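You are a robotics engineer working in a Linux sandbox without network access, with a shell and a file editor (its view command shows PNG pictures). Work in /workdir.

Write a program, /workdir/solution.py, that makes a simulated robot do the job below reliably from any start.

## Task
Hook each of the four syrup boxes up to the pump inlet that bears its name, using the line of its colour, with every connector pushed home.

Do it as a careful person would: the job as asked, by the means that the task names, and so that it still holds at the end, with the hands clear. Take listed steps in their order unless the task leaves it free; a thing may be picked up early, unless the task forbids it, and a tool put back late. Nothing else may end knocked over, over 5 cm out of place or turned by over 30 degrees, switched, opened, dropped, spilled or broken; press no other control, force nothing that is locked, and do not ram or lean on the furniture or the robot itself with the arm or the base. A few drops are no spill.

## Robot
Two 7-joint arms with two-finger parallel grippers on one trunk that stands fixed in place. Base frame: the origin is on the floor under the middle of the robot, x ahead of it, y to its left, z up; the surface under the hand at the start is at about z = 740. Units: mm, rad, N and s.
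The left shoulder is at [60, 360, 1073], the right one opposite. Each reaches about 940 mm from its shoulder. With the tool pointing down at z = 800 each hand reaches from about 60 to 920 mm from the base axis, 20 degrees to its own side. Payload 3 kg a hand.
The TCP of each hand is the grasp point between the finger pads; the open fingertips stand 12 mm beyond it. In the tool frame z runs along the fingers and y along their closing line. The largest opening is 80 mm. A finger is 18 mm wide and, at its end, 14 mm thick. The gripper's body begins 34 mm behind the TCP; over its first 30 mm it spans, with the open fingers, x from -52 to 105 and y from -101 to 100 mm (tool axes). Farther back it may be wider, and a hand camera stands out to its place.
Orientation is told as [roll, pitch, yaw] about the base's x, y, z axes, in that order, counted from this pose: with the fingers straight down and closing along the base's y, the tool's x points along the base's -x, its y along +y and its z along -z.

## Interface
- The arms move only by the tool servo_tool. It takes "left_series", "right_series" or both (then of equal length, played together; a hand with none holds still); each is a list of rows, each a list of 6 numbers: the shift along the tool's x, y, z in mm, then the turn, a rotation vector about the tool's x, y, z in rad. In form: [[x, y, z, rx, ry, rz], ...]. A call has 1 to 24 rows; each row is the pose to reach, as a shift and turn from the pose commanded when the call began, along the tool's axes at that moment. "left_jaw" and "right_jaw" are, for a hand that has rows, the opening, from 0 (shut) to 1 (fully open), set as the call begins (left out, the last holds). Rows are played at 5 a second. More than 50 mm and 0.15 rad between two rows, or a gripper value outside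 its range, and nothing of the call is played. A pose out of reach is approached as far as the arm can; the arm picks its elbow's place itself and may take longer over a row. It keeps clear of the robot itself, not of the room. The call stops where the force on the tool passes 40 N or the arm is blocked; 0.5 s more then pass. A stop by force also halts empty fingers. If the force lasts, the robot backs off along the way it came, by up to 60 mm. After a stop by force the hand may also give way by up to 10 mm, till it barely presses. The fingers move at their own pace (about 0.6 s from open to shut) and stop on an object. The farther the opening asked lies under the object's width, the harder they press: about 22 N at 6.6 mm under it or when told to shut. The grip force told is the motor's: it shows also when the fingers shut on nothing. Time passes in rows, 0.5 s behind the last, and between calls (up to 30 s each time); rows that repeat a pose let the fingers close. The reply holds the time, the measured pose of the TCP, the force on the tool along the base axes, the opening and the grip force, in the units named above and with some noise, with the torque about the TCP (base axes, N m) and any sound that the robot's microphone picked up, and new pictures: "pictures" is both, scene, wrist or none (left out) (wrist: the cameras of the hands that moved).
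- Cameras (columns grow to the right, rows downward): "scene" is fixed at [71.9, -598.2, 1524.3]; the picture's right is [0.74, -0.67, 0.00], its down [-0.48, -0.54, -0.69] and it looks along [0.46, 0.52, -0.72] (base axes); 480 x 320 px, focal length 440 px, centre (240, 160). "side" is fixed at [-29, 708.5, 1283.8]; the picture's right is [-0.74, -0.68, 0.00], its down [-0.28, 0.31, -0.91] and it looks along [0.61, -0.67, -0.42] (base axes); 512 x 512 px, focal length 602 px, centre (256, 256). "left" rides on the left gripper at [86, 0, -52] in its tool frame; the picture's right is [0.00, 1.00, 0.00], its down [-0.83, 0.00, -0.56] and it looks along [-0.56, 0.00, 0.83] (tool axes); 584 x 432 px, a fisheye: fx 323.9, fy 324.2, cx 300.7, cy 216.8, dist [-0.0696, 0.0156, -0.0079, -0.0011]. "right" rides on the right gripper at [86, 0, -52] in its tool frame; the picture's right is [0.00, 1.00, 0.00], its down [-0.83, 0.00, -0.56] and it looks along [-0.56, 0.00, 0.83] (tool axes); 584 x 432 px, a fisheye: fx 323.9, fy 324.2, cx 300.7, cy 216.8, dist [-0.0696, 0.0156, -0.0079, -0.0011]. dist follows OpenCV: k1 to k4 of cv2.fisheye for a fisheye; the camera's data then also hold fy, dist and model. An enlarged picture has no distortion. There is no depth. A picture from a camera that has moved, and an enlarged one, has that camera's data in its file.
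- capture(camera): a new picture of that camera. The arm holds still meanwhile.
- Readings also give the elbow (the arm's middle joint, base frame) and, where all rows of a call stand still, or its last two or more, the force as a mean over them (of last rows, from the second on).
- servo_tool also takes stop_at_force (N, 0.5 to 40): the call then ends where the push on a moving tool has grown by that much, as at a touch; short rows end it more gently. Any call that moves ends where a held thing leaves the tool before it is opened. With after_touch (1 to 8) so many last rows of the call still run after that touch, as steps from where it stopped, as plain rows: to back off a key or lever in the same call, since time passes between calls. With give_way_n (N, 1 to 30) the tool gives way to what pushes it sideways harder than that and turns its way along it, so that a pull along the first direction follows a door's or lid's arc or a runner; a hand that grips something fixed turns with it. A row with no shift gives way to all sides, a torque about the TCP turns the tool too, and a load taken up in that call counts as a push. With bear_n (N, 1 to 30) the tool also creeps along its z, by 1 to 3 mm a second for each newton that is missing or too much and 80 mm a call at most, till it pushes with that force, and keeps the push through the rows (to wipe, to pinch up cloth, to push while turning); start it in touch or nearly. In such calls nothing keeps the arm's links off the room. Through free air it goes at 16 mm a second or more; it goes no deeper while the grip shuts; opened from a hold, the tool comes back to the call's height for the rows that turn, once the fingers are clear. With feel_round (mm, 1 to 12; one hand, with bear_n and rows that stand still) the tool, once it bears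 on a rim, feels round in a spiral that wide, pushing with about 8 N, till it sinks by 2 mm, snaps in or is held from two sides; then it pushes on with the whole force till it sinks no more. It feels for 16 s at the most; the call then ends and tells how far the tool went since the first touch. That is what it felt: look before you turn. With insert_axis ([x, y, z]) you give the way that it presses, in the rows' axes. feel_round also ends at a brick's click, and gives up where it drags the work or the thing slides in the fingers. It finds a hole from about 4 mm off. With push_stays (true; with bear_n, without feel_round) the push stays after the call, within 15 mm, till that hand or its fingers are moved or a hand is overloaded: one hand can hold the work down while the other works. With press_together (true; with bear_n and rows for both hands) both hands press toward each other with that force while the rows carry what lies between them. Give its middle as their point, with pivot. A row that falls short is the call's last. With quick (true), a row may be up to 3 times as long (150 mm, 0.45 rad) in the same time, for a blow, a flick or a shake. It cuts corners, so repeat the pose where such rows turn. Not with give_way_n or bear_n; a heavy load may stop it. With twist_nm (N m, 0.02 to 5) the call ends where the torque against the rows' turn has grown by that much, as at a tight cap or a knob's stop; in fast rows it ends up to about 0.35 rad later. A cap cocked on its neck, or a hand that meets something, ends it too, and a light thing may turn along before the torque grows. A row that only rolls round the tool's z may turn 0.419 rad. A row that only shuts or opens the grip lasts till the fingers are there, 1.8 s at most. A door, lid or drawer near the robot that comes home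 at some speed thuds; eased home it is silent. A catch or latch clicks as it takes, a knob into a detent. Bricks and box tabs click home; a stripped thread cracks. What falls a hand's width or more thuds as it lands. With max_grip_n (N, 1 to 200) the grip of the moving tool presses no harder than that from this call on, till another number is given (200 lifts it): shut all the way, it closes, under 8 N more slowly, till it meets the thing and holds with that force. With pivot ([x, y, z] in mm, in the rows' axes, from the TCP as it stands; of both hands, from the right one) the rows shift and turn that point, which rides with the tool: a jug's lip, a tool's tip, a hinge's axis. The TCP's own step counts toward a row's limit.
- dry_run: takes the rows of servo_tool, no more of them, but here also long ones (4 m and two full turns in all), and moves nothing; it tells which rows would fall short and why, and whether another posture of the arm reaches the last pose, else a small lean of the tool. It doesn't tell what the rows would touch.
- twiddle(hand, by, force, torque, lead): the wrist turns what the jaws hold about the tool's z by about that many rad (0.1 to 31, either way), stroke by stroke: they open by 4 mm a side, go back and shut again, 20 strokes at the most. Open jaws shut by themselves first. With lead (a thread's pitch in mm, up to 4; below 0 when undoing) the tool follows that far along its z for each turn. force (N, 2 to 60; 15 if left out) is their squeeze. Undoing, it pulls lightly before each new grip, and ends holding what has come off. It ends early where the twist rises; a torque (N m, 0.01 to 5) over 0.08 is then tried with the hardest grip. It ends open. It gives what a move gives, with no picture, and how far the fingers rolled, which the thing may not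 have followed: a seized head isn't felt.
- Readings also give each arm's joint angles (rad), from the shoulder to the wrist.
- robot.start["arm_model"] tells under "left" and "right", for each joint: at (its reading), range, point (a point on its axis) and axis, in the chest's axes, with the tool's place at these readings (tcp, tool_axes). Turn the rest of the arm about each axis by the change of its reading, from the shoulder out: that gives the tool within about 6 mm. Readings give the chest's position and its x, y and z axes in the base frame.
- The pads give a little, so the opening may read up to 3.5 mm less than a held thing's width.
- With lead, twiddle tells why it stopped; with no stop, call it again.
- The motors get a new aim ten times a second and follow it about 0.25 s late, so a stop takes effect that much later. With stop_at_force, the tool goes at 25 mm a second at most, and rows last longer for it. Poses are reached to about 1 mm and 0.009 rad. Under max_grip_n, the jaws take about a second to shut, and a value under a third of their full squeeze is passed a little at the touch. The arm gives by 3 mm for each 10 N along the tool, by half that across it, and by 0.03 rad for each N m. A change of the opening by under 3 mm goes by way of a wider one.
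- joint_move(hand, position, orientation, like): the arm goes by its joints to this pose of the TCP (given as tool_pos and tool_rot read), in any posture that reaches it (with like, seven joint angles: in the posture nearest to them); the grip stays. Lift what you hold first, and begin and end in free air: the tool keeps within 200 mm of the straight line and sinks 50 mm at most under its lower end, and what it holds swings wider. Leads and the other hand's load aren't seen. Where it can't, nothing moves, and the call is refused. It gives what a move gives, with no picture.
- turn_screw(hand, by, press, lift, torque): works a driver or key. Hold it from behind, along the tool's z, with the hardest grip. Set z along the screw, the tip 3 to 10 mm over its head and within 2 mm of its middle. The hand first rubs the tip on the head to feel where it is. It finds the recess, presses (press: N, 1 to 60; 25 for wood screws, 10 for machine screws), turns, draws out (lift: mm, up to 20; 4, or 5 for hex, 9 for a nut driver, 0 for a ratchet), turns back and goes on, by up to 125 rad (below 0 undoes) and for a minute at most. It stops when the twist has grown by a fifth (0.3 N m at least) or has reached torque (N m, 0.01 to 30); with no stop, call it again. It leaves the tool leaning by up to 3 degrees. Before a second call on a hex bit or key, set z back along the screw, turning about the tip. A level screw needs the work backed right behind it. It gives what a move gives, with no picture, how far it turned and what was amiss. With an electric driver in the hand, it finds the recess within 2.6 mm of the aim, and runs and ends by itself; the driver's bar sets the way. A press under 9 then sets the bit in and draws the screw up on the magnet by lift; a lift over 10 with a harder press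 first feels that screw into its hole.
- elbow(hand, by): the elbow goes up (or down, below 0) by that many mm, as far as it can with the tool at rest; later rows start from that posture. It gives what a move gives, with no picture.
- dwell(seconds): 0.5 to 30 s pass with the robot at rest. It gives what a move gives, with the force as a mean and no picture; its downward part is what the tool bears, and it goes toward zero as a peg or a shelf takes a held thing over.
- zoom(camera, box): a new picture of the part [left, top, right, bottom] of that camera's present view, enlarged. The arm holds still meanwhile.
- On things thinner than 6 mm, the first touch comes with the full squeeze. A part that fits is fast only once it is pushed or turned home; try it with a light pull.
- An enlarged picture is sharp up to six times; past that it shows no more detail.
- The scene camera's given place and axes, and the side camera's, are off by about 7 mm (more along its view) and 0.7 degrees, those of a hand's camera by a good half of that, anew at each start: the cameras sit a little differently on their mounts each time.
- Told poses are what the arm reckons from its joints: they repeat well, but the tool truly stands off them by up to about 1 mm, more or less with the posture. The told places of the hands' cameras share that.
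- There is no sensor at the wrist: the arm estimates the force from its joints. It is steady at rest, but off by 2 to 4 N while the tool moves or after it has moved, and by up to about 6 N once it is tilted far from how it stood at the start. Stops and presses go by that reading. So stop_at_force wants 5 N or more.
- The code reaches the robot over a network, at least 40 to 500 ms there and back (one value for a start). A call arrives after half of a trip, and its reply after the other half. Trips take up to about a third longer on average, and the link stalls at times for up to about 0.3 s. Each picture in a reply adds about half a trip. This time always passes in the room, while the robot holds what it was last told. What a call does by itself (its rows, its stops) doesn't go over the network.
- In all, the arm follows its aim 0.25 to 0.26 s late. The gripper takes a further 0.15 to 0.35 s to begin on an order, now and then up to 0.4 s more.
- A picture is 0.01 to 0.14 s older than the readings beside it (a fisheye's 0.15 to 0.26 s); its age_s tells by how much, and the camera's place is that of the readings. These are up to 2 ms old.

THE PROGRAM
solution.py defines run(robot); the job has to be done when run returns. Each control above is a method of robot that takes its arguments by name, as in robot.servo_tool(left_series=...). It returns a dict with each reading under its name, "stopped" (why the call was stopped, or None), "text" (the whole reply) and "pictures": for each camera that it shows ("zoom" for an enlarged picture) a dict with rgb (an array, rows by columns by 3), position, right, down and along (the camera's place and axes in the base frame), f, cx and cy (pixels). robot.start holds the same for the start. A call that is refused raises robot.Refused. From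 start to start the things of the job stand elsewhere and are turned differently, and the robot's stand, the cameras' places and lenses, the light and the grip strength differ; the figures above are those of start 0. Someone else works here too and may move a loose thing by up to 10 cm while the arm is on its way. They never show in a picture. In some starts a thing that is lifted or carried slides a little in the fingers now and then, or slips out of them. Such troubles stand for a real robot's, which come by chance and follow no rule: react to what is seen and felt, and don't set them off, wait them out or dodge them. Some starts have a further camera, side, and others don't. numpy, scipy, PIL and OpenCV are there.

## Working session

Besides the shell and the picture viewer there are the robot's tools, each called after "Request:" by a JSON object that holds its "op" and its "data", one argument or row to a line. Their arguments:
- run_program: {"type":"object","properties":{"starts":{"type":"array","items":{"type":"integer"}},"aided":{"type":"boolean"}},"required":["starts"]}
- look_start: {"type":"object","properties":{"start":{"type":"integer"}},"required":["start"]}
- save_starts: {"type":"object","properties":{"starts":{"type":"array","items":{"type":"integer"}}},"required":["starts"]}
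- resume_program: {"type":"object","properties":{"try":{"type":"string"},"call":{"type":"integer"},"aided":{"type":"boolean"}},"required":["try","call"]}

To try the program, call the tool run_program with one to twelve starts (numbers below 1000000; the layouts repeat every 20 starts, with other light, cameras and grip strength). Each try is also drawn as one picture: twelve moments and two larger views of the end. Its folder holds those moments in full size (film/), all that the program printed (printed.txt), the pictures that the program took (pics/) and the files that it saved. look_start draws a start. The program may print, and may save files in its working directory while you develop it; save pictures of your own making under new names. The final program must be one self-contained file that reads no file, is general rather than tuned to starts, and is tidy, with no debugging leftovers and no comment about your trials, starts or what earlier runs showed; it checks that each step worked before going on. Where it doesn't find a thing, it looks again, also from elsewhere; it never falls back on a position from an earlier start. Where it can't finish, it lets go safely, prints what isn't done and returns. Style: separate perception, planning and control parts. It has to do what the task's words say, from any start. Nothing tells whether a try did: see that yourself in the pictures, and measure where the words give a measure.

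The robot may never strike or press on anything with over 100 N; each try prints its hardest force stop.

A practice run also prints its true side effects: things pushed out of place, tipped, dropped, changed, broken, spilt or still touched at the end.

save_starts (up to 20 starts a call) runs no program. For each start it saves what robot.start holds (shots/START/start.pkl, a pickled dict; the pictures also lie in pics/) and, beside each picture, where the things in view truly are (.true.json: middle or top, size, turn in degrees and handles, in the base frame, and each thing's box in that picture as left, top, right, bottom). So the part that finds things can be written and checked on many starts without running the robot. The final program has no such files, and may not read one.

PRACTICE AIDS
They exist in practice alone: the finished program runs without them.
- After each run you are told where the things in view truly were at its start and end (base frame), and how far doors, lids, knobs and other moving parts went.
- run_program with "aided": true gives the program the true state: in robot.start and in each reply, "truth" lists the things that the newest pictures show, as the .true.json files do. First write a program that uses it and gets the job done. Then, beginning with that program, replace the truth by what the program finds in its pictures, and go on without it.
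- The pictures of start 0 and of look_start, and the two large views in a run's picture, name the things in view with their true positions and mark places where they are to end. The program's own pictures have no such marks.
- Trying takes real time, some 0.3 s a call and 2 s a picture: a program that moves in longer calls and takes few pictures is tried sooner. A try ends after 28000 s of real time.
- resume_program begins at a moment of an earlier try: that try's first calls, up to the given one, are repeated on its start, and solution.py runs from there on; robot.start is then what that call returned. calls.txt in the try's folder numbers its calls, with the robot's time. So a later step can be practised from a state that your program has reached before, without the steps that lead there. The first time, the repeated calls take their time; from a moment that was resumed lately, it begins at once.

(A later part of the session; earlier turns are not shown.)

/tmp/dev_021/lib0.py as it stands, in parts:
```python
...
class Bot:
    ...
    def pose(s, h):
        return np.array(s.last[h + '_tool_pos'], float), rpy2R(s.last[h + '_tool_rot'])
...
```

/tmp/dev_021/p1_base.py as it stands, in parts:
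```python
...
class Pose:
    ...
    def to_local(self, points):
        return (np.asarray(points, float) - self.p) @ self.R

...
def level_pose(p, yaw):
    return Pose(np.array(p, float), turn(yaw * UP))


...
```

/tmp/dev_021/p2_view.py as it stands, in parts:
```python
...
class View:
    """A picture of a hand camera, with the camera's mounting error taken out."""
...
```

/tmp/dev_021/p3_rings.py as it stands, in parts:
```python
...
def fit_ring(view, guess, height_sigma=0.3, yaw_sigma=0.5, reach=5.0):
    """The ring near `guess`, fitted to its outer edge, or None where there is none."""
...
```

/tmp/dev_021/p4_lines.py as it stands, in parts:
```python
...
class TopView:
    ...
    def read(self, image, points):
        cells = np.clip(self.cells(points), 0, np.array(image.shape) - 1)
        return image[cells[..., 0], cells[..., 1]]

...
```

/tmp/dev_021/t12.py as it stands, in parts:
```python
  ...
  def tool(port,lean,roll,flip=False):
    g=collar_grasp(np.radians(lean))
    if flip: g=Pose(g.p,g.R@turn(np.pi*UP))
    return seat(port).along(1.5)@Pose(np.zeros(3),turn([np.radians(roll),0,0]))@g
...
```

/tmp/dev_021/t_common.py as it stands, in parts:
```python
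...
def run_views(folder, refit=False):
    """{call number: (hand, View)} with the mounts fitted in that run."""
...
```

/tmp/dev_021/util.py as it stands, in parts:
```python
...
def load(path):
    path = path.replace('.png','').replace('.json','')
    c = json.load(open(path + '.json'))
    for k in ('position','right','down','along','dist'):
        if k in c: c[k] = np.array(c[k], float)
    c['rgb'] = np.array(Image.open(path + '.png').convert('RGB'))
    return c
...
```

```bash
cd /workdir/dev; cat p3_rings.py
```

```text
# ---- Ports ---------------------------------------------------------------------------

@dataclass
class Ring:
    """The coloured ring round a port; the pose's x points into the port."""
    pose: Pose
    rgb: np.ndarray
    backing: np.ndarray
    support: float
    hollow: bool

    def port(self, white):
        """The port that has such a ring: boxes are of brown card, the pump is grey."""
        hue, purity, _ = hue_purity_depth(self.rgb, white)
        if purity < 0.2:
            return None
        colour = "green" if hue > 100 else "red" if hue < 30 else "orange" if purity > 0.63 else "brown"
        tint = log_colour(self.backing) - log_colour(white)
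        return Port("box" if tint[0] - tint[2] > 0.35 else "pump", colour)


def circle(radius, angles):
    return np.stack(np.broadcast_arrays(0.0, radius * np.cos(angles), radius * np.sin(angles)), -1)


def ring_candidates(view, xs, ys, most=14):
    """Places at port height where the picture shows an even ring on an even, unlike backing."""
    grid = grid_of(xs, ys, PORT_Z)[:, :, 0]
    pixels = view.project(grid)
    usable = view.shows(pixels, 8) & view.past_hand(grid) & (grid[..., 0] > view.camera.p[0] + 60)
    if not usable.any():
        return []
    image = cv2.GaussianBlur(log_colour(view.rgb), (0, 0), 0.7)
    points, pixels = grid[usable], pixels[usable]
    upward = view.project(points + UP) - pixels
    angles = np.arange(10) * np.pi / 5
    pattern = np.r_[circle(14.5, angles), circle(24.5, angles), circle(7.0, angles[::2]), circle(0.0, angles[:1])]
    best, best_yaw = np.zeros(usable.shape, np.float32), np.zeros(usable.shape)
    for yaw in np.radians([-30, -15, 0, 15, 30]):
        across = view.project(points + heading(yaw + np.pi / 2)) - pixels
        spots = pixels[:, None] + pattern[None, :, 1:2] * across[:, None] + pattern[None, :, 2:3] * upward[:, None]
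        values = view.sample(spots, image)
        ring, backing, middle = values[:, :10], values[:, 10:20], values[:, 20:]
        contrast = np.linalg.norm(ring.mean(1) - backing.mean(1), axis=-1)
        hollow = np.linalg.norm(middle - ring.mean(1, keepdims=True), axis=-1).mean(1)
        spread = np.sqrt(ring.var(1).sum(-1)) + np.sqrt(backing.var(1).sum(-1))
        score = np.zeros(usable.shape, np.float32)
        score[usable] = np.minimum(contrast, 2.0 * hollow) / (spread + 0.06)
        best_yaw[score > best] = yaw
        best = np.maximum(best, score)
    peaks = np.argwhere((best == cv2.dilate(best, np.ones((11, 11)))) & (best > 0.7))
    peaks = sorted(map(tuple, peaks), key=lambda at: -best[at])[:most]
    return [level_pose(grid[at], best_yaw[at]) for at in peaks]


def ring_edges(view, pose, reach):
    """Points of the ring's outer edge near where `pose` has it, and the ring's two colours."""
    angles = np.arange(48) * np.pi / 24
    offsets = np.linspace(-reach, reach, 25)
    points = pose.to_world(circle(RING_OUTER + offsets[None, :], angles[:, None]))
    pixels = view.project(points)
    seen = view.shows(pixels).all(1) & view.past_hand(points[:, 12])
    if seen.sum() < 16:
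        return None
    inner = view.sample(view.project(pose.to_world(circle(14.5, angles[seen]))))
    outer = view.sample(view.project(pose.to_world(circle(25.0, angles[seen]))))
    backing = np.median(outer, 0)
    odd = np.linalg.norm(outer - backing, axis=1)
    rgb = np.median(inner[odd <= np.percentile(odd, 65)], 0)
    change = backing - rgb
    size = change @ change + 1e-6
    values = view.sample(pixels[seen]) - rgb
    profiles = values @ change / size
    place, height = step_along(profiles, offsets)
    foreign = np.linalg.norm(values - np.clip(profiles, -0.3, 1.3)[..., None] * change, axis=-1).max(1)
    good = (height > 0.45) & (height < 1.8) & (foreign < 0.45 * np.sqrt(size) + 6)
    return pose.to_world(circle(RING_OUTER + place[good], angles[seen][good])), rgb, backing


def fit_ring(view, guess, height_sigma=0.3, yaw_sigma=0.5, reach=5.0):
    """The ring near `guess`, fitted to its outer edge, or None where there is none."""
    eye = view.camera.p
    pixel = view.mm_per_pixel(guess.p)
    noise = 0.1 + 0.3 * pixel
    start = np.r_[guess.p, guess.yaw, 0.0]
    sigma = np.array([30.0, 30.0, height_sigma, yaw_sigma, 0.03 + 0.3 * pixel])
    x = start.copy()
    for width in (reach, max(3.0, 3 * pixel), max(1.5, 2.5 * pixel)):
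        found = ring_edges(view, level_pose(x[:3], x[3]), width)
        if found is None or len(found[0]) < 14:
            return None
        rays = found[0] - eye

        def misfit(x):
            normal = heading(x[3])
            hits = eye + rays * ((x[:3] - eye) @ normal / (rays @ normal))[:, None]
            return np.r_[(np.linalg.norm(hits - x[:3], axis=1) - RING_OUTER - x[4]) / noise, (x - start) / sigma]

        x = least_squares(misfit, x, loss="soft_l1", x_scale=[1, 1, 1, 0.05, 1], max_nfev=20).x
    support = np.sum(np.abs(misfit(x)[:len(rays)]) < 2.0) / 48
    pose = level_pose(x[:3], x[3])
    middle = view.sample(view.project(pose.to_world(circle(np.array([[3.0], [7.2]]), np.arange(12) * np.pi / 6))))
    hollow = np.median(np.linalg.norm(middle - found[1], axis=-1), axis=1).max()
    contrast = np.linalg.norm(found[2] - found[1])
    if support < 0.3 or contrast < 8 or abs(wrap(x[3])) > 1.2:
        return None
    return Ring(pose, found[1], found[2], support, hollow > 0.3 * contrast)


def find_rings(view, near=None, radius=130.0):
    """All rings in the picture, or those within `radius` of a point."""
    if near is None:
        xs, ys = np.arange(340.0, 860.0, 3.0), np.arange(-660.0, 660.0, 3.0)
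    else:
        xs, ys = (np.arange(c - radius, c + radius, 3.0) for c in near[:2])
    rings = []
    for guess in ring_candidates(view, xs, ys):
        ring = fit_ring(view, guess)
        if ring and ring.hollow and ring.support > 0.65:
            if all(np.linalg.norm(ring.pose.p - other.pose.p) > 25 for other in rings):
                rings.append(ring)
    return rings


Sighting = namedtuple("Sighting", "view port pose")


def sight_ports(view, near=None):
    named = [(ring.port(view.white), ring.pose) for ring in find_rings(view, near)]
    return [Sighting(view, port, pose) for port, pose in named if port]


def agreeing(sightings, port, within=20.0):
    """The largest group of sightings that have the port in one place; the latest such group."""
    seen = [s for s in reversed(sightings) if s.port == port]
    groups = [[s for s in seen if np.linalg.norm(s.pose.p - one.pose.p) < within] for one in seen]
    return max(groups, key=len, default=[])


def between_fingers(views):
    """The point midway between the open fingers' dark pads, in the frame of the camera that took the pictures."""
    view, brightest = views[0], np.max([view.rgb.mean(-1) for view in views], 0)
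    step, heights = 0.2, np.arange(-20.0, 45.0, 0.5)
    outward = grid_of(-9.0, np.arange(22.0, 58.0, step), heights)[0]
    greys = np.array([view.sample(view.project(view.tool.to_world(outward * [1, side, 1])), brightest) for side in (-1, 1)])
    shade = np.maximum.accumulate(np.clip((np.percentile(greys, 3) + 45.0 - greys) / 25.0, 0, 1), axis=1)
    edges, on_pads = step * (1 - shade).sum(1), shade[:, -1].min(0) > 0.95
    middle = [-9.0, np.median((edges[1] - edges[0])[on_pads]) / 2, np.median(heights[on_pads])]
    return view.camera.to_local(view.tool.to_world(middle))


def fit_mount(views, sightings):
    """The shift and turn of a camera on its hand with which it sees each port in one place, and the fingers alike."""
    groups = [group for group in (agreeing(sightings, port) for port in PORTS) if len(group) > 1]
    middle = between_fingers(views)

    def misfit(x):
        places = x[6:].reshape(-1, 3)
        aside = views[0].tool.to_local(views[0].mounted(x[:6]).to_world(middle))[1:2]
        parts = [x[:3] / 4.0, x[3:6] / 0.008, (places[:, 2] - PORT_Z) / 0.5, np.tile(aside / 0.15, 8)]
        for group, place in zip(groups, places):
            for view, _, pose in group:
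                local = view.mounted(x[:6]).to_local(place)
                parts.append((local - unit(view.camera.to_local(pose.p)) * np.linalg.norm(local)) / 0.2)
        return np.concatenate(parts)

    start = np.r_[np.zeros(6), np.ravel([group[0].pose.p for group in groups])]
    scale = np.r_[np.ones(3), np.full(3, 0.003), np.ones(3 * len(groups))]
    return least_squares(misfit, start, loss="soft_l1", x_scale=scale).x[:6]


def remounted(sighting, mount):
    old = sighting.view
    view = View(old.picture, old.tool, mount, old.white)
    place = view.at_height(view.camera.to_world(old.camera.to_local(sighting.pose.p)), PORT_Z)
    return Sighting(view, sighting.port, Pose(place, sighting.pose.R))


def median_pose(poses):
    return level_pose(np.median([pose.p for pose in poses], 0), np.median([pose.yaw for pose in poses]))


def crossing_point(sightings):
    """The point that is nearest to all the lines of sight."""
    eyes = np.array([s.view.camera.p for s in sightings])
    rays = unit(np.array([s.pose.p for s in sightings]) - eyes)
    across = np.eye(3) - rays[:, :, None] * rays[:, None, :]
    return np.linalg.solve(across.sum(0), np.einsum("nij,nj->i", across, eyes))


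def propped_boxes(groups):
    """The boxes whose ports are higher than the pump's: they stand on a tube."""
    heights = {port: crossing_point(group)[2] for port, group in groups.items() if len(group) > 1}
    level = np.median(list(heights.values()))
    return [port for port, height in heights.items() if port.kind == "box" and height > level + 2.3]


Block = namedtuple("Block", "name face width depth height")


def blocks_of(ports):
    """The boxes and the pump, from the poses of their ports."""
    blocks = [Block(port, pose, BOX_WIDTH, BOX_DEPTH, BOX_HEIGHT) for port, pose in ports.items() if port.kind == "box"]
    inlets = [pose for port, pose in ports.items() if port.kind == "pump"]
    middle = level_pose(np.mean([pose.p for pose in inlets], 0), np.median([pose.yaw for pose in inlets]))
    return blocks + [Block("pump", middle, PUMP_WIDTH, PUMP_DEPTH, PUMP_HEIGHT)]


def corners_of(block, margin=0.0):
    half, foot = block.width / 2 + margin, TABLE_Z - block.face.p[2]
    local = product((-margin, block.depth + margin), (-half, half), (foot, foot + block.height + margin))
    return block.face.to_world(list(local))
```

View /workdir/view/a.png

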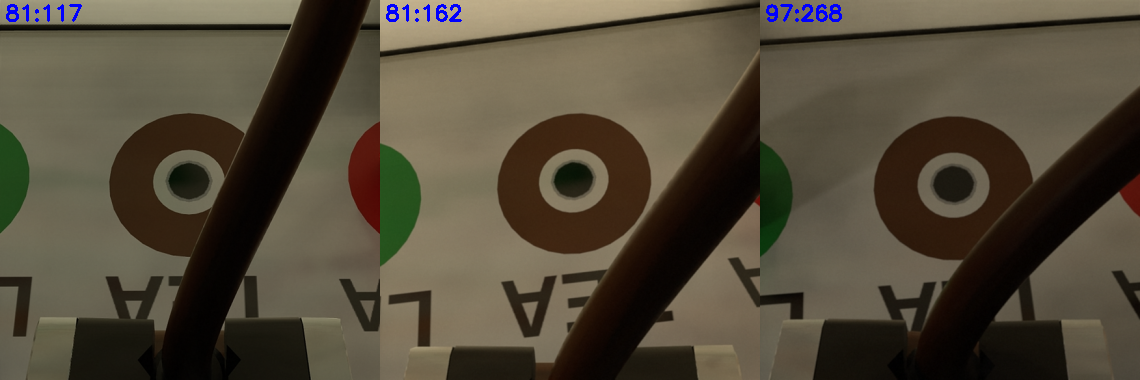

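```bash
cd /workdir/dev; cat t_common.py; python3 - <<'E'
import pickle,numpy as np
st,log,_=pickle.load(open('/workdir/runs/021_start97/log.pkl','rb'))
for c in (258,268):
    n,kw,rep=log[c-1]
    print(n,[ (t['name'],t['centre'],round(t['yaw'],1)) for t in rep['truth'] if 'brown' in t['name'] or 'pump' in t['name']])
print(rep['truth'][0])
print(log[270][2]['text'][:900])
E
```

```text
import pickle, glob, time, sys, json, re
src = ''.join(open(f).read() for f in sorted(glob.glob('/workdir/dev/p[0-9]*.py')))
exec(compile(src, 'all', 'exec'), globals())
import util
np.set_printoptions(precision=2, suppress=True, linewidth=170)
def tool_of(rep, h): return Pose(np.array(rep[h + '_tool_pos'], float), Rotation.from_euler('xyz', rep[h + '_tool_rot']).as_matrix() @ TOOL_DOWN)
def true_ports(s):
    out = {}
    for t in util.truth(s):
        if 'box' in t['name']:
            y = np.radians(t['yaw'] + 90); out[t['name'].split()[0]] = (np.array(t['centre']) - 85 * heading(y), np.degrees(y))
    return out
def survey_views(s, run='006'):
    st = pickle.load(open(f'/workdir/shots/{s}/start.pkl', 'rb'))
    rel = {h: View(st['pictures'][h], tool_of(st, h)).told.inverse() @ tool_of(st, h) for h in HANDS}
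    out = []
    for h, rep, pic in pickle.load(open(f'/workdir/runs/{run}_start{s}/log.pkl', 'rb')):
        if pic.get('model') == 'fisheye': tool = View(pic, Pose(np.zeros(3), np.eye(3))).told @ rel[h]
        out.append((h, View(pic, tool)))
    return out
def run_views(folder, refit=False):
    """{call number: (hand, View)} with the mounts fitted in that run."""
    from PIL import Image
    folder = '/workdir/runs/' + folder
    data = pickle.load(open(folder + '/log.pkl', 'rb')); start, log = data[:2]
    cal = data[2] if len(data) > 2 else None
    files = sorted((f for f in glob.glob(folder + '/pics/*.png') if not f.split('/')[-1].startswith('000')), key=lambda f: int(f.split('/')[-1].split('_')[0]))
    out, rd, k = {}, dict(start), 0
    for i, (n, kw, rep) in enumerate(log):
        rd.update(rep)
        for cam, pic in rep.get('pictures', {}).items():
            h = kw.get('camera', cam)
            pic = dict(pic, rgb=np.array(Image.open(files[k]).convert('RGB'))); k += 1
            if h in HANDS: out[i + 1] = (h, View(pic, tool_of(rd, h), *(cal[h] if cal else ())))
    if refit:
        for h in HANDS:
            vs = [View(v.picture, v.tool, np.zeros(6), v.white) for k, (hh, v) in sorted(out.items())[:8] if hh == h]
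            m = fit_mount(vs, sum((sight_ports(v) for v in vs), []))
            for hh, v in out.values():
                if hh == h: v.camera = v.mounted(m)
    return out
def overlay(view, poses, path=None, scale=1):
    im = cv2.resize(view.rgb.astype(np.uint8), None, fx=scale, fy=scale).copy()
    for pose, col in poses:
        pts, nrm = outline_of(view, pose)
        for u, v in (outline_pixels(view, pose, pts, nrm) + 0.5) * scale - 0.5: cv2.circle(im, (int(round(u)), int(round(v))), 1, col, -1)
    if path: cv2.imwrite(path, im[..., ::-1])
    return im
def folder_views(folder, s):
    """[(file number, hand, kind, View)] from a run's pics alone; mounts fitted from its first 8 pictures."""
    st = pickle.load(open(f'/workdir/shots/{s % 20}/start.pkl', 'rb'))
    rel = {h: View(st['pictures'][h], tool_of(st, h)).told.inverse() @ tool_of(st, h) for h in HANDS}
    files = sorted((f for f in glob.glob(f'/workdir/runs/{folder}/pics/*.png') if not f.split('/')[-1].startswith('000')), key=lambda f: int(f.split('/')[-1].split('_')[0]))
    out = []; last = {}
    for f in files:
        n, kind = f.split('/')[-1][:-4].split('_'); pic = util.load(f)
        if kind in HANDS: h = kind
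        else: h = min(last, key=lambda k: np.linalg.norm(last[k] - pic['position'])) if min(np.linalg.norm(last[k] - pic['position']) for k in last) < 2 else h
        if kind in HANDS: last[h] = pic['position']
        out.append((int(n), h, kind, View(pic, View(pic, Pose(np.zeros(3), np.eye(3))).told @ rel[h])))
    for h in HANDS:
        vs = [v for n, hh, k, v in out[:8] if hh == h]
        table = vs[0].project(grid_of(np.arange(350.0, 470, 5), np.arange(-250.0, 250, 5) + vs[0].camera.p[1], TABLE_Z))
        white = np.median(vs[0].sample(table).reshape(-1, 3), 0)
        for v in vs: v.white = white
        m = fit_mount(vs, sum((sight_ports(v) for v in vs), []))
        for n, hh, k, v in out:
            if hh == h: v.white = white; v.camera = v.mounted(m)
    return out
def hovers(path='/workdir/view/hovers.pkl'):
    def mk(e):
        pic, tp, tR, cp, cR, w = e; v = View(dict(pic, rgb=cv2.imdecode(pic['rgb'], 1)), Pose(tp, tR), white=w); v.camera = Pose(cp, cR); return v
    for folder, a, b, h, col, c, yaw, A, B in pickle.load(open(path, 'rb')):
        yield f'{folder[-2:]}:{b}', h, col, level_pose(c, np.radians(yaw)).along(-1.0), mk(A), mk(B)
def crop(v, poses, centre, mm=32, size=240, label='', gamma=0.65):
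    import copy
    p = v.project(centre).astype(int); r = int(mm / v.mm_per_pixel(centre)); w = copy.copy(v); w.rgb = 255 * (v.rgb / 255) ** gamma
    im = np.pad(overlay(w, poses), ((400, 400), (400, 400), (0, 0)))
    im = cv2.resize(im[p[1] + 400 - r:p[1] + 400 + r, p[0] + 400 - r:p[0] + 400 + r], (size, size), interpolation=cv2.INTER_AREA)
    cv2.putText(im, label, (3, 14), 0, 0.45, (0, 0, 255), 1); return im
def sheet(ims, cols, path='/workdir/view/a.png'):
    ims = ims + [ims[0] * 0] * (-len(ims) % cols)
    cv2.imwrite(path, np.vstack([np.hstack(ims[k:k + cols]) for k in range(0, len(ims), cols)])[..., ::-1])Traceback (most recent call last):
  File "<stdin>", line 5, in <module>
KeyError: 'yaw'
```

```bash
cd /workdir/dev; python3 - <<'E'
import pickle,numpy as np
st,log,_=pickle.load(open('/workdir/runs/021_start97/log.pkl','rb'))
for c in (258,268):
    n,kw,rep=log[c-1]
    print(n,[ (t['name'],t.get('centre'),t.get('yaw')) for t in rep['truth']])
print([t for t in rep['truth'] if 'brown' in t['name']])
print(log[270][2]['text'][:700])
E
```

```text
zoom [('orange syrup line', [317.0, 34.0, 752.0], None), ('orange connector', [520.0, 173.0, 790.0], -90.0), ('orange connector', [282.0, -227.0, 751.0], -173.0), ('red syrup line', [339.0, -19.0, 744.0], None), ('red connector', [330.0, 276.0, 751.0], 2.0), ('red connector', [342.0, -315.0, 751.0], -179.0), ('brown syrup line', [375.0, 62.0, 744.0], None), ('brown connector', [366.0, 357.0, 751.0], 2.0), ('brown connector', [383.0, -233.0, 751.0], -178.0), ('green syrup line', [419.0, 191.0, 755.0], None), ('green connector', [503.0, 456.0, 751.0], -32.0), ('green connector', [520.0, -7.0, 791.0], -90.0), ('lime syrup box', [583.0, 291.0, 835.0], -100.0), ('cola syrup box', [610.0, 475.0, 835.0], -76.0), ('carousel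 deck', [395.0, -806.0, 758.0], -78.0)]
zoom [('orange syrup line', [317.0, 28.0, 759.0], None), ('orange connector', [520.0, 173.0, 790.0], -90.0), ('orange connector', [282.0, -227.0, 751.0], -173.0), ('red syrup line', [339.0, -19.0, 744.0], None), ('red connector', [330.0, 276.0, 751.0], 2.0), ('red connector', [342.0, -315.0, 751.0], -179.0), ('brown syrup line', [386.0, -16.0, 770.0], None), ('brown connector', [483.0, 47.0, 857.0], -89.0), ('brown connector', [385.0, -271.0, 751.0], -178.0), ('green syrup line', [418.0, 191.0, 752.0], None), ('green connector', [503.0, 456.0, 751.0], -32.0), ('green connector', [520.0, -7.0, 791.0], -90.0), ('orange syrup box', [604.0, -126.0, 835.0], -89.0), ('lime syrup box', [583.0, 291.0, 835.0], -100.0), ('tea syrup box', [555.0, -275.0, 835.0], -91.0), ('carousel deck', [395.0, -806.0, 758.0], -78.0)]
[{'name': 'brown syrup line', 'centre': [386.0, -16.0, 770.0], 'corners': [[362.0, 122.0, 783.0], [384.0, -244.0, 751.0], [384.0, -244.0, 751.0], [456.0, 47.0, 856.0]], 'top_z': 856.0}, {'name': 'brown connector', 'centre': [483.0, 47.0, 857.0], 'size': [22.0, 22.0, 58.0], 'yaw': -89.0, 'tilt': 94, 'foot_top_z': [843.0, 872.0]}, {'name': 'brown connector', 'centre': [385.0, -271.0, 751.0], 'size': [22.0, 22.0, 58.0], 'yaw': -178.0, 'tilt': 90, 'foot_top_z': [740.0, 762.0]}]
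time: 603.9
left_tool_pos: [479.7, 57.8, 793.4]
left_tool_rot: [0.105, -0.394, -0.045]
left_contact_force: [-9.2, -0.5, -3.0]
left_mean force: [-7.72, 0.5, -1.59]
left_torque: [-0.04, -0.21, -0.26]
left_grip_width: 8.4
left_grasp_force: 30.4
left_joint angles: [-1.688, -0.593, 2.45, 2.456, 0.117, 0.017, 0.747]
left_elbow: [139.1, 138.0, 1300.0]
right_tool_pos: [415.7, -621.0, 1137.9]
right_tool_rot: [0.0, 0.0, 0.0]
right_contact_force: [0.5, 1.4, 2.2]
right_mean force: [1.24, 0.33, 2.35]
right_torque: [-0.29, 0.14, 0.1]
right_grip_width: 80.0
right_grasp_force: 0.1
right_joint angles: [-0.113, -0.412, -0.456, 2.279, -0.187, 1.243, -0.475]
right_elbow: [-1.9, -389.0, 1392.2]
left joints allow
```

```bash
cd /workdir/dev; python3 - <<'E'
import pickle,numpy as np,re
for f,c in (('021_start97',271),('021_start81',166),('021_start81',120),('021_start97',352)):
    st,log,_=pickle.load(open(f'/workdir/runs/{f}/log.pkl','rb'))
    rep=log[c-1][2]; h='left' if 'left_series' in log[c-1][1] else 'right'
    print(f,c,rep[h+'_joint angles'],[l for l in rep['text'].split('\n') if not re.match(r'(left|right)_|time|chest',l)])
print(st['arm_model']['left'] if 'arm_model' in st else '')
E
```

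```text
021_start97 271 [-1.688, -0.593, 2.45, 2.456, 0.117, 0.017, 0.747] ["left joints allow a turn about the tool's z of: [5.236, -2.094]", 'the left tool went since the first touch: [3.7, 4.9, -2.9]']
021_start81 166 [-1.676, -0.585, 2.447, 2.466, 0.159, 0.012, 0.703] ["left joints allow a turn about the tool's z of: [5.236, -2.094]", 'the left tool went since the first touch: [1.0, 5.5, -2.4]']
021_start81 120 [1.066, 0.576, -0.286, 2.133, -0.607, 0.278, 1.539] ["right joints allow a turn about the tool's z of: [1.745, -5.585]", 'the right tool went since the first touch: [8.0, -0.4, -1.9]', 'stopped in row 3 (right hand): it sank and bears again, or is held from two sides; the commanded pose is now the measured one']
021_start97 352 [0.834, 0.539, -0.077, 2.157, -1.014, 0.283, 1.735] ["right joints allow a turn about the tool's z of: [1.92, -5.411]"]
{'at': [0.05777, -0.4934, 0.04276, 2.60997, 0.02374, 1.02503, 0.0836], 'range': [[-2.86234, 2.86234], [-1.72788, 1.72788], [-2.86234, 2.86234], [0.10472, 3.03687], [-2.86234, 2.86234], [-0.57596, 3.12414], [-3.64774, 2.07694]], 'point': [[60.0, 360.0, 0.0], [60.0, 360.0, 0.0], [-89.4, 368.6, 278.3], [-17.1, 360.9, 317.4], [352.4, 328.2, 188.4], [352.4, 328.2, 188.4], [440.1, 320.9, 81.4]], 'axis': [[0.0, 0.0, -1.0], [0.0578, 0.9983, 0.0], [0.4728, -0.0274, -0.8808], [0.0953, 0.9952, 0.0202], [-0.8516, 0.071, 0.5193], [0.083, 0.9965, 0.0], [0.0003, 0.0, 1.0]], 'slides': [False, False, False, False, False, False, False], 'tcp': [440.1, 320.9, -18.6], 'tool_axes': [[-1.0, -0.0004, 0.0003], [-0.0004, 1.0, 0.0], [-0.0003, 0.0, -1.0]]}
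```

```bash
cd /workdir/dev; cat > t54.py <<'E'
import re,glob,numpy as np
rows=[]
for f in sorted(glob.glob('/workdir/runs/02[01]_*/trace.txt')):
    ports={}; cur=None
    for l in open(f):
        if re.match(r' *\d+ ports',l):
            for m in re.finditer(r'(\w+:\w+) P\(([-\d.]+) ([-\d.]+) ([-\d.]+) y([-\d.]+)',l): ports[m[1]]=np.array([float(x) for x in m.groups()[1:]])
        m=re.match(r' *\d+ find_box (\S+) .*-> P\(([-\d.]+) ([-\d.]+) ([-\d.]+) y([-\d.]+)',l)
        if m: ports[m[1]]=np.array([float(x) for x in m.groups()[1:]])
        m=re.search(r'choose.*Plug \w+ (\w+:\w+)',l)
        if m: cur=m[1]
        m=re.match(r' *(\d+) push_home P\(([-\d.]+) ([-\d.]+) ([-\d.]+) y([-\d.]+)',l)
        if m:
            v=np.array([float(x) for x in m.groups()[1:]]); a=np.radians(v[3]); v[:2]+=15.8*np.array([np.cos(a),np.sin(a)])
            rows.append((f.split('/')[-2],m[1],cur,v-ports[cur]))
D=np.array([r[3] for r in rows]); print(len(D),D.std(0).round(2))
for r in rows:
    if abs(r[3][2])>0.8 or abs(r[3][3])>1.2 or abs(r[3][1])>1.8: print(r[:3],r[3].round(1))
E
python3 t54.py
```

```text
182 [0.87 0.84 0.47 0.47]
('020_start60', '218', 'box:orange') [-1.4 -2.1 -0.4  0.1]
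('020_start62', '51', 'pump:green') [-0.  -2.3  0.3 -0.1]
('020_start62', '197', 'box:brown') [-0.1  2.1  0.4 -0.1]
('020_start64', '431', 'box:red') [ 1.4 -2.   0.   0.1]
('020_start77', '623', 'box:red') [ 0.7 -2.  -0.2  0.1]
('021_start63', '434', 'box:red') [-0.9 -2.2 -0.2  0.2]
('021_start68', '467', 'box:orange') [ 1.2  2.  -0.2  0.2]
('021_start76', '319', 'box:green') [-0.7 -2.3 -0.1  0. ]
('021_start79', '229', 'box:brown') [ 0.3  2.2  0.3 -0.1]
('021_start81', '117', 'pump:brown') [-4.2  0.3  3.7 -6.2]
('021_start81', '162', 'pump:brown') [-4.4 -0.   3.3 -0.4]
('021_start81', '292', 'pump:brown') [-4.2 -0.5  2.9 -0.2]
('021_start97', '540', 'box:green') [ 0.7 -2.1 -0.3  0. ]
('021_start97', '622', 'box:red') [-0.  -2.5  0.1  0. ]
```

```bash
cd /workdir/dev; cat > t55.py <<'E'
exec(open('/workdir/dev/t_common.py').read())
out=[]
for f in sorted(glob.glob('/workdir/runs/02[01]_*/trace.txt')):
    ports={}; cur=None; folder=f.split('/')[-2]; V=run_views(folder)
    for l in open(f):
        if re.match(r' *\d+ ports',l):
            for m in re.finditer(r'(\w+:\w+) P\(([-\d.]+) ([-\d.]+) ([-\d.]+) y([-\d.]+)',l): ports[m[1]]=np.array([float(x) for x in m.groups()[1:]])
        m=re.match(r' *\d+ find_box (\S+) .*-> P\(([-\d.]+) ([-\d.]+) ([-\d.]+) y([-\d.]+)',l)
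        if m: ports[m[1]]=np.array([float(x) for x in m.groups()[1:]])
        m=re.search(r'choose.*Plug \w+ (\w+:\w+)',l)
        if m: cur=m[1]
        m=re.match(r' *(\d+) push_home',l)
        if m:
            v=V[int(m[1])][1]
            out.append((folder,int(m[1]),cur,ports[cur].copy(),dict(v.picture,rgb=cv2.imencode('.png',v.picture['rgb'])[1]),v.tool.p,v.tool.R,v.camera.p,v.camera.R,v.white))
pickle.dump(out,open('/workdir/view/refines.pkl','wb'))
E
python3 t55.py; cat > t56.py <<'E'
exec(open('/workdir/dev/t_common.py').read())
rows=[]
for folder,c,port,pr,pic,tp,tR,cp,cR,w in pickle.load(open('/workdir/view/refines.pkl','rb')):
    v=View(dict(pic,rgb=cv2.imdecode(pic['rgb'],1)),Pose(tp,tR),white=w,opening=9.0); v.camera=Pose(cp,cR)
    face=level_pose(pr[:3],np.radians(pr[3])); r=fit_ring(v,face,yaw_sigma=0.005)
    if r is None: print(folder,c,port,None); continue
    d=np.r_[face.to_local(r.pose.p),np.degrees(r.pose.yaw-face.yaw),r.support]; rows.append(d)
    if r.support<0.5 or abs(d[2])>0.7 or abs(d[3])>0.6 or abs(d[0])>4: print(folder,c,port,d)
print(np.std(rows,0),np.percentile(np.array(rows)[:,4],[5,25,50]))
E
python3 t56.py
```

```text
020_start66 52 pump:green [-13.71   2.08   8.83   8.43   0.52]
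021_start81 117 pump:brown [-5.68  0.44  3.72 -6.2   0.52]
[1.74 0.84 0.74 0.78 0.15] [0.56 0.67 0.73]
```

```bash
cd /workdir/dev; cat p4_lines.py; cat ed.py
```

```text
# ---- Lines ---------------------------------------------------------------------------

LYING_Z = TABLE_Z + BODY_HALF[2]
LEAST_SCORE = 1.1


@dataclass(eq=False)
class Connector:
    colour: str
    pose: Pose


def line_colours(rgb, white):
    """For each pixel the index of the line's colour that it shows, or -1."""
    hue, purity, depth = hue_purity_depth(rgb, white)
    warm = (hue > -45) & (hue < 100)
    kinds = {"green": (hue >= 100) & (purity > 0.3), "brown": warm & (purity > 0.16) & (purity <= 0.62),
             "red": (hue > -45) & (hue < 30) & (purity > 0.62), "orange": warm & (hue >= 30) & (purity > 0.62)}
    return np.select([kinds[colour] & (depth > 0.25) for colour in COLOURS], range(len(COLOURS)), -1)


class TopView:
    """The table as a picture shows it, laid out at one pixel a millimetre."""

    def __init__(self, view, xs, ys, blocks):
        self.view = view
        self.points = grid_of(xs, ys, LYING_Z)[:, :, 0]
        self.origin = self.points[0, 0, :2]
        pixels = view.project(self.points)
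        hidden = np.zeros(pixels.shape[:2], np.uint8)
        for block in blocks:
            shadow = self.cells(view.at_height(corners_of(block, 3.0), LYING_Z))
            cv2.fillConvexPoly(hidden, cv2.convexHull(shadow[:, ::-1].astype(np.int32)), 1)
        seen = view.shows(pixels) & view.past_hand(self.points) & (hidden == 0)
        rgb = cv2.GaussianBlur(view.sample(pixels), (0, 0), 0.7)
        coarse = np.where(seen[..., None], rgb, view.white)[::4, ::4].astype(np.uint8)
        ground = cv2.resize(cv2.medianBlur(coarse, 17), rgb.shape[1::-1])
        self.colours = np.where(seen, line_colours(rgb, ground), -1)

    def cells(self, points):
        return np.rint(points[..., :2] - self.origin).astype(int)

    def read(self, image, points):
        cells = np.clip(self.cells(points), 0, np.array(image.shape) - 1)
        return image[cells[..., 0], cells[..., 1]]

    def tube_points(self, colour):
        mask = (self.colours == COLOURS.index(colour)).astype(np.uint8)
        return self.points[cv2.morphologyEx(mask, cv2.MORPH_OPEN, np.ones((4, 4))) > 0]

    def connectors(self, colour):
        """Rough poses of what looks like a connector of this colour, each with a score."""
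        mask = (self.colours == COLOURS.index(colour)).astype(np.uint8)
        glare = binary_fill_holes(mask) & (cv2.morphologyEx(mask, cv2.MORPH_CLOSE, np.ones((17, 17))) > 0)
        mask = (glare | (mask > 0)).astype(np.float32)
        filled = cv2.GaussianBlur(mask, (0, 0), 7.0)
        peaks = np.argwhere((filled == cv2.dilate(filled, np.ones((31, 31)))) & (filled > 0.55))
        body = grid_of(np.arange(-14.0, 15, 4), np.arange(-9.0, 10, 3), 0.0)
        flanks = grid_of(np.arange(-12.0, 13, 4), [-18.0, 18.0], 0.0)
        tail = grid_of(np.arange(-46.0, -32, 2), [-1.0, 1.0], 0.0)
        collar = grid_of([-26.0, -24.0], [-2.0, 2.0], 0.0)
        found = []
        for peak in peaks[np.argsort(-filled[tuple(peaks.T)])[:8]]:
            poses = [level_pose(self.points[tuple(peak)], yaw) for yaw in np.radians(np.arange(0, 360, 3))]
            shares = [[self.read(mask, pose.to_world(part)).mean() for part in (body, flanks, tail, collar)]
                      for pose in poses]
            scores = np.array(shares) @ [1.5, -1.0, 1.0, -0.5]
            scores = (2 * scores + np.roll(scores, 1) + np.roll(scores, -1)) / 4
            found.append((scores.max(), Connector(colour, poses[int(np.argmax(scores))])))
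        return found


def outline_of(view, pose):
    """Points of the body's sharp core whose rounding makes its outline, and their outward ways in the picture."""
    core = np.array(list(product((-1, 1), repeat=3))) * BODY_CORE
    pixels = view.project(pose.to_world(core))
    hull = cv2.convexHull(pixels.astype(np.float32), returnPoints=False)[:, 0]
    edges = pixels[np.roll(hull, -1)] - pixels[hull]
    outward = unit(edges[:, ::-1] * [1, -1])
    outward *= np.sign(np.sum(outward * (pixels[hull] - pixels.mean(0))))
    scale = view.mm_per_pixel(pose.p)
    points, normals = [], []
    for i, j, edge, normal, before in zip(hull, np.roll(hull, -1), edges, outward, np.roll(outward, 1, 0)):
        corner = np.linspace(0.0, 1.0, 2 + int(np.linalg.norm(normal - before) * BODY_ROUNDING))[1:-1]
        side = np.linspace(0.0, 1.0, 2 + int(np.linalg.norm(edge) * scale / 1.2))
        points += [core[i]] * len(corner) + [core[i] + share * (core[j] - core[i]) for share in side]
        normals += [unit(before + share * (normal - before)) for share in corner] + [normal] * len(side)
    points, normals = np.array(points), np.array(normals)
    rim = outline_pixels(view, pose, points, normals)
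    keep = view.shows(rim, 6)
    for start, end, radius in ((BODY_HALF[0], SPIGOT_END, SPIGOT_RADIUS), (-BODY_HALF[0], COLLAR_END - 12, COLLAR_RADIUS)):
        axis = view.project(pose.to_world(np.outer(np.linspace(start, end, 12), [1, 0, 0])))
        keep &= np.linalg.norm(rim[:, None] - axis, axis=-1).min(1) * scale > radius + 1.0
    return points[keep], normals[keep]


def outline_pixels(view, pose, points, normals):
    world = pose.to_world(points)
    return view.project(world) + normals * BODY_ROUNDING * view.focal[0] / view.camera.to_local(world)[:, 2:]


def body_pixels(view, pose):
    return view.sample(view.project(pose.to_world(grid_of(np.arange(-13.0, 14, 2), np.arange(-9.0, 10, 2), 4.0)))).reshape(-1, 3)


def outline_edges(view, pose, reach):
    """Where the body's colour ends near the outline that `pose` gives it, and how many points were tried."""
    points, normals = outline_of(view, pose)
    rim = outline_pixels(view, pose, points, normals)
    offsets = np.linspace(-reach, reach, 25) / view.mm_per_pixel(pose.p)
    if len(points) < 20:
        return points[:0], normals[:0], rim[:0], 20
    inside = chroma(body_pixels(view, pose), view.white)
    own = unit(np.linalg.norm(inside, axis=1) @ inside + 1e-9)
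    colours = chroma(view.sample(rim[:, None] + offsets[:, None] * normals[:, None], view.smoothed), view.white)
    alike = colours @ own
    unlike = np.linalg.norm(colours - alike[..., None] * own, axis=-1)
    plain = 0.5 * max(np.median(alike.max(1)), 0.3)
    place, height = step_along(-np.clip((alike - 2.0 * np.maximum(unlike - 0.15, 0)) / plain, 0, 1), offsets)
    good = height > 0.4
    return points[good], normals[good], (rim + place[:, None] * normals)[good], len(points)


def fit_body(views, guess, sigma):
    """The pose of a connector's body from its outline in enlarged pictures, and the share of that which fits.

    `sigma` tells how far the height, the pitch and the roll may be from those of the guess. The first
    of two pictures may be off sideways by a little.
    """
    def posed(x, view=None):
        return tilted_pose(x[:3] + np.r_[x[6:], 0.0] * (view is views[0] and len(views) > 1), *x[3:6])

    def gaps(x):
        return np.concatenate([np.sum((outline_pixels(view, posed(x, view), points, normals) - edge) * normals, 1)
                               * view.mm_per_pixel(x[:3]) for view, (points, normals, edge, _) in zip(views, matches)])

    def misfit(x):
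        gap = gaps(x)
        damped = np.sign(gap) * np.sqrt(np.log1p((gap / scale) ** 2)) * scale
        return np.r_[damped / 0.5, (x - start) / np.r_[20.0, 20.0, sigma[0], 0.5, sigma[1:], 0.6, 0.6]]

    x = start = np.r_[guess.p, guess.yaw, guess.pitch, np.arctan2(guess.R[2, 1], guess.R[2, 2]), 0.0, 0.0]
    for reach in (6.0, 4.0, 2.5, 1.5):
        matches, scale = [outline_edges(view, posed(x, view), reach) for view in views], 0.3 * reach
        x = least_squares(misfit, x, x_scale=[1, 1, 1, 0.05, 0.05, 0.05, 1, 1], max_nfev=15).x
    return posed(x), np.sum(np.abs(gaps(x)) < 0.6) / sum(match[-1] for match in matches)


def resting_height(pose):
    """The height at which a body so turned touches the table."""
    return TABLE_Z + BODY_ROUNDING + np.abs(pose.R[2]) @ (BODY_HALF - BODY_ROUNDING)


def shows_colour(view, pose, colour):
    return np.mean(line_colours(body_pixels(view, pose), view.white) == COLOURS.index(colour)) > 0.3


def shows_ring(view, pose, colour):
    rgb = view.sample(view.project(pose.to_world(circle(14.5, np.arange(24) * np.pi / 12))))
    return np.mean(line_colours(rgb, view.white) == COLOURS.index(colour)) > 0.5


def find_again(view, connector, blocks):
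    """The connector in a picture from nearly above it, or None where it isn't about where it was."""
    xs, ys = (centre + np.arange(-80.0, 81.0) for centre in connector.pose.p[:2])
    found = [(score, guess) for score, guess in TopView(view, xs, ys, blocks).connectors(connector.colour)
             if score > LEAST_SCORE and apart(guess.pose, connector.pose) < 25.0]
    if not found:
        return None
    guess = max(found, key=lambda entry: entry[0])[1]
    pose, support = fit_body([view], guess.pose, (0.02, 0.001, 0.3))
    return Connector(guess.colour, level_pose(pose.p, pose.yaw)) if support > 0.4 else None


def exact_pose(above, close, rough):
    """How a connector lies, from a picture from above and a slanting one; it may be propped up on a tube."""
    best, most = rough, 0.45
    for rise, roll in product((0.0, 5.0, 12.0, 20.0), (0.0, 0.5, -0.5)):
        if most < 0.8:
            guess = tilted_pose(above.at_height(rough.p, LYING_Z + rise), rough.yaw, 0.0, roll)
            pose, support = fit_body([above, close], guess, (5.0, 0.15, 0.3))
            if support > most and pose.p[2] > resting_height(pose) - 3.5:
                best, most = pose, support + 0.03
    if best is not rough and best.p[2] < LYING_Z + 2.5:
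        flat, support = fit_body([above, close], level_pose([*best.p[:2], LYING_Z], best.yaw), (0.02, 0.001, 0.001))
        if support > most - 0.25:
            return flat
    return at_height(best, max(best.p[2], resting_height(best)))


def gap_to_seat(view, port, port_pose, roll):
    """How far a port's connector stands out from its seat in a picture from above, or None where that doesn't show."""
    guesses = [seat(port_pose, roll + twist).along(-out) for out in (1.0, 7.0) for twist in (-0.3, 0.0, 0.3)]
    pose, support = max((fit_body([view], guess, (0.3, 0.02, 0.3)) for guess in guesses), key=lambda fit: fit[1])
    off = seat(port_pose).to_local(pose.p)
    return -off[0] if support > 0.4 and abs(off[1]) < 6.0 and shows_colour(view, pose, port.colour) else None


def tube_heights(view, points, seats):
    """Puts points of a tube where they are on their lines of sight: it hangs from its plugged ends."""
    levels = np.arange(PORT_Z, TABLE_Z + TUBE_RADIUS, -4.2)
    placed = view.at_height(points, levels[-1])
    collars = np.reshape([pose.along(COLLAR_END).p[:2] for pose in seats], (-1, 1, 2))
    for z in levels[-2::-1]:
        trial = view.at_height(points, z)
        distance = np.linalg.norm(trial[:, :2] - collars, axis=-1).min(0, initial=np.inf)
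        raised = hanging_height(distance) >= z - 2.1
        placed[raised] = trial[raised]
    return placed


def hanging_height(distance):
    """Height of a tube at this distance from its plugged end."""
    share = np.clip(distance / 150.0, 0.0, 1.0)
    return PORT_Z - (PORT_Z - TABLE_Z - TUBE_RADIUS) * share * share * (3 - 2 * share)


@dataclass
class Scene:
    ports: dict
    plugged: set
    propped: list
    loose: list
    tubes: dict
    area: np.ndarray
P1,P2,P3,P4,P5,P6=['/workdir/dev/'+f for f in ('p1_base.py','p2_view.py','p3_rings.py','p4_lines.py','p5_plan.py','p6_control.py')]
def sub(p, old, new):
    s=open(p).read(); assert s.count(old)==1, (p, s.count(old), old); open(p,'w').write(s.replace(old,new))
def between(p, a, b, new):
    s=open(p).read(); i=s.index(a); j=s.index(b,i+1) if b else len(s); open(p,'w').write(s[:i]+new+s[j:])
```

```bash
cd /workdir/dev; cat p[0-9]*.py | awk '{l=length($0)} l>120{a++} l>125{b++} l>130{c++} END{print a,b,c}'; grep -n '.\{121,\}' p[0-9]*.py | cut -c1-175
```

```text
25 12 1
p3_rings.py:145:    greys = np.array([view.sample(view.project(view.tool.to_world(outward * [1, side, 1])), brightest) for side in (-1, 1)])
p4_lines.py:93:    for start, end, radius in ((BODY_HALF[0], SPIGOT_END, SPIGOT_RADIUS), (-BODY_HALF[0], COLLAR_END - 12, COLLAR_RADIUS)):
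p4_lines.py:105:    return view.sample(view.project(pose.to_world(grid_of(np.arange(-13.0, 14, 2), np.arange(-9.0, 10, 2), 4.0)))).reshape(-1, 3)
p5_plan.py:32:CONNECTOR_SHAPE = np.vstack([balls(-BODY_HALF, BODY_HALF, 4, 8), balls((COLLAR_END, -6, -6), (SPIGOT_END, 6, 6), 5.5, 6)])
p5_plan.py:71:    excess = np.array([235.0 - span, -100.0 * wrist_bend, 0.1 * (span - 520.0), 2.0 * (span - 680.0), 270.0 - to_other_arm])
p5_plan.py:84:    return Pose(np.array([-BODY_HALF[0] - fingertip_reach(lean), 0.0, depth + 2.0 - BODY_HALF[2]]), tool_axes(0.0, lean))
p5_plan.py:134:        points = np.array([pose.to_world(shape[:, :3]) for pose in poses], np.float32).reshape(len(poses), len(shape), 3)
p5_plan.py:187:    tools = [camera_at(place + nearer * inward, share * facing(pose @ grasp), np.radians(-15.0)) for share, nearer in options]
p5_plan.py:264:        ports = sorted((p for p in PORTS if p.colour == colour and p not in scene.plugged), key=lambda p: scene.ports[p].p[1])
p5_plan.py:282:            strains = np.maximum(strain(hand, [viewing_pose(home, grasp) for home in homes]), strain(hand, [way[0] for way in ways]))
p5_plan.py:294:    boxes = [box for box in PORTS if box.kind == "box" and box != port and apart(scene.ports[box], scene.ports[port]) < 280.0]
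p5_plan.py:336:        worst = max(strain_from_above(entry.hand, poses).max(), strain(entry.hand, steps_along(route[0], route, 40.0, 0.3)).max())
p5_plan.py:340:            yield Plug(entry.hand, port, connector, grasp, cost, entry.roll, route, easy, soft.clearance(poses, shape).min())
p5_plan.py:364:                yield Shift(hand, port, connector, grasps[k], costs[k] + strains[k] + totals.min(), tools[np.argmin(totals)])
p5_plan.py:483:            alike = [old for old in self.failed if (type(old), old.port, old.hand) == (type(action), action.port, action.hand)]
p5_plan.py:527:                lanes = {other: best[other] for other in ends if other != moved and (other == port or rank[other] < rank[moved])}
p6_control.py:48:        return Pose(self.reading("tool_pos"), Rotation.from_euler("xyz", self.reading("tool_rot")).as_matrix() @ TOOL_DOWN)
p6_control.py:163:    SURVEY = [((330, 290, 1190), 0, -8), ((300, 400, 1030), -45, 12), ((270, 150, 1000), 0, 22), ((300, 0, 1030), 45, 12)]
p6_control.py:164:    FURTHER = [((330, 480, 1020), 10, 18), ((250, 330, 1010), 0, 22), ((400, 280, 1030), 35, 12), ((380, 20, 1020), 0, 15)]
p6_control.py:179:                table = view.project(grid_of(np.arange(350.0, 470, 5), np.arange(-250.0, 250, 5) + view.camera.p[1], TABLE_Z))
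p6_control.py:266:                seated = any(np.linalg.norm(top.view.at_height(pose.p, LYING_Z) - guess.pose.p) < 22.0 for pose in seats)
p6_control.py:273:            if score > LEAST_SCORE and len(ends) < 2 - len(seats) and all(apart(end.pose, guess.pose) > 20.0 for end in ends):
p6_control.py:320:            place = at_height(face.along(-25.0), 1110.0).shifted(aside * np.sign(self.pump[1] - face.p[1]) * face.R[:, 1]).p
p6_control.py:492:            hand.follow([held.along(-3.0) @ grasp, held.along(-5.0).shifted(30.0 * held.R[:, 2]) @ grasp], step=8.0, guard=15.0)
p6_control.py:542:            ports = [port for port in self.observer.plugged if self.observer.nearest_hand(self.observer.ports[port].p) is hand]
```

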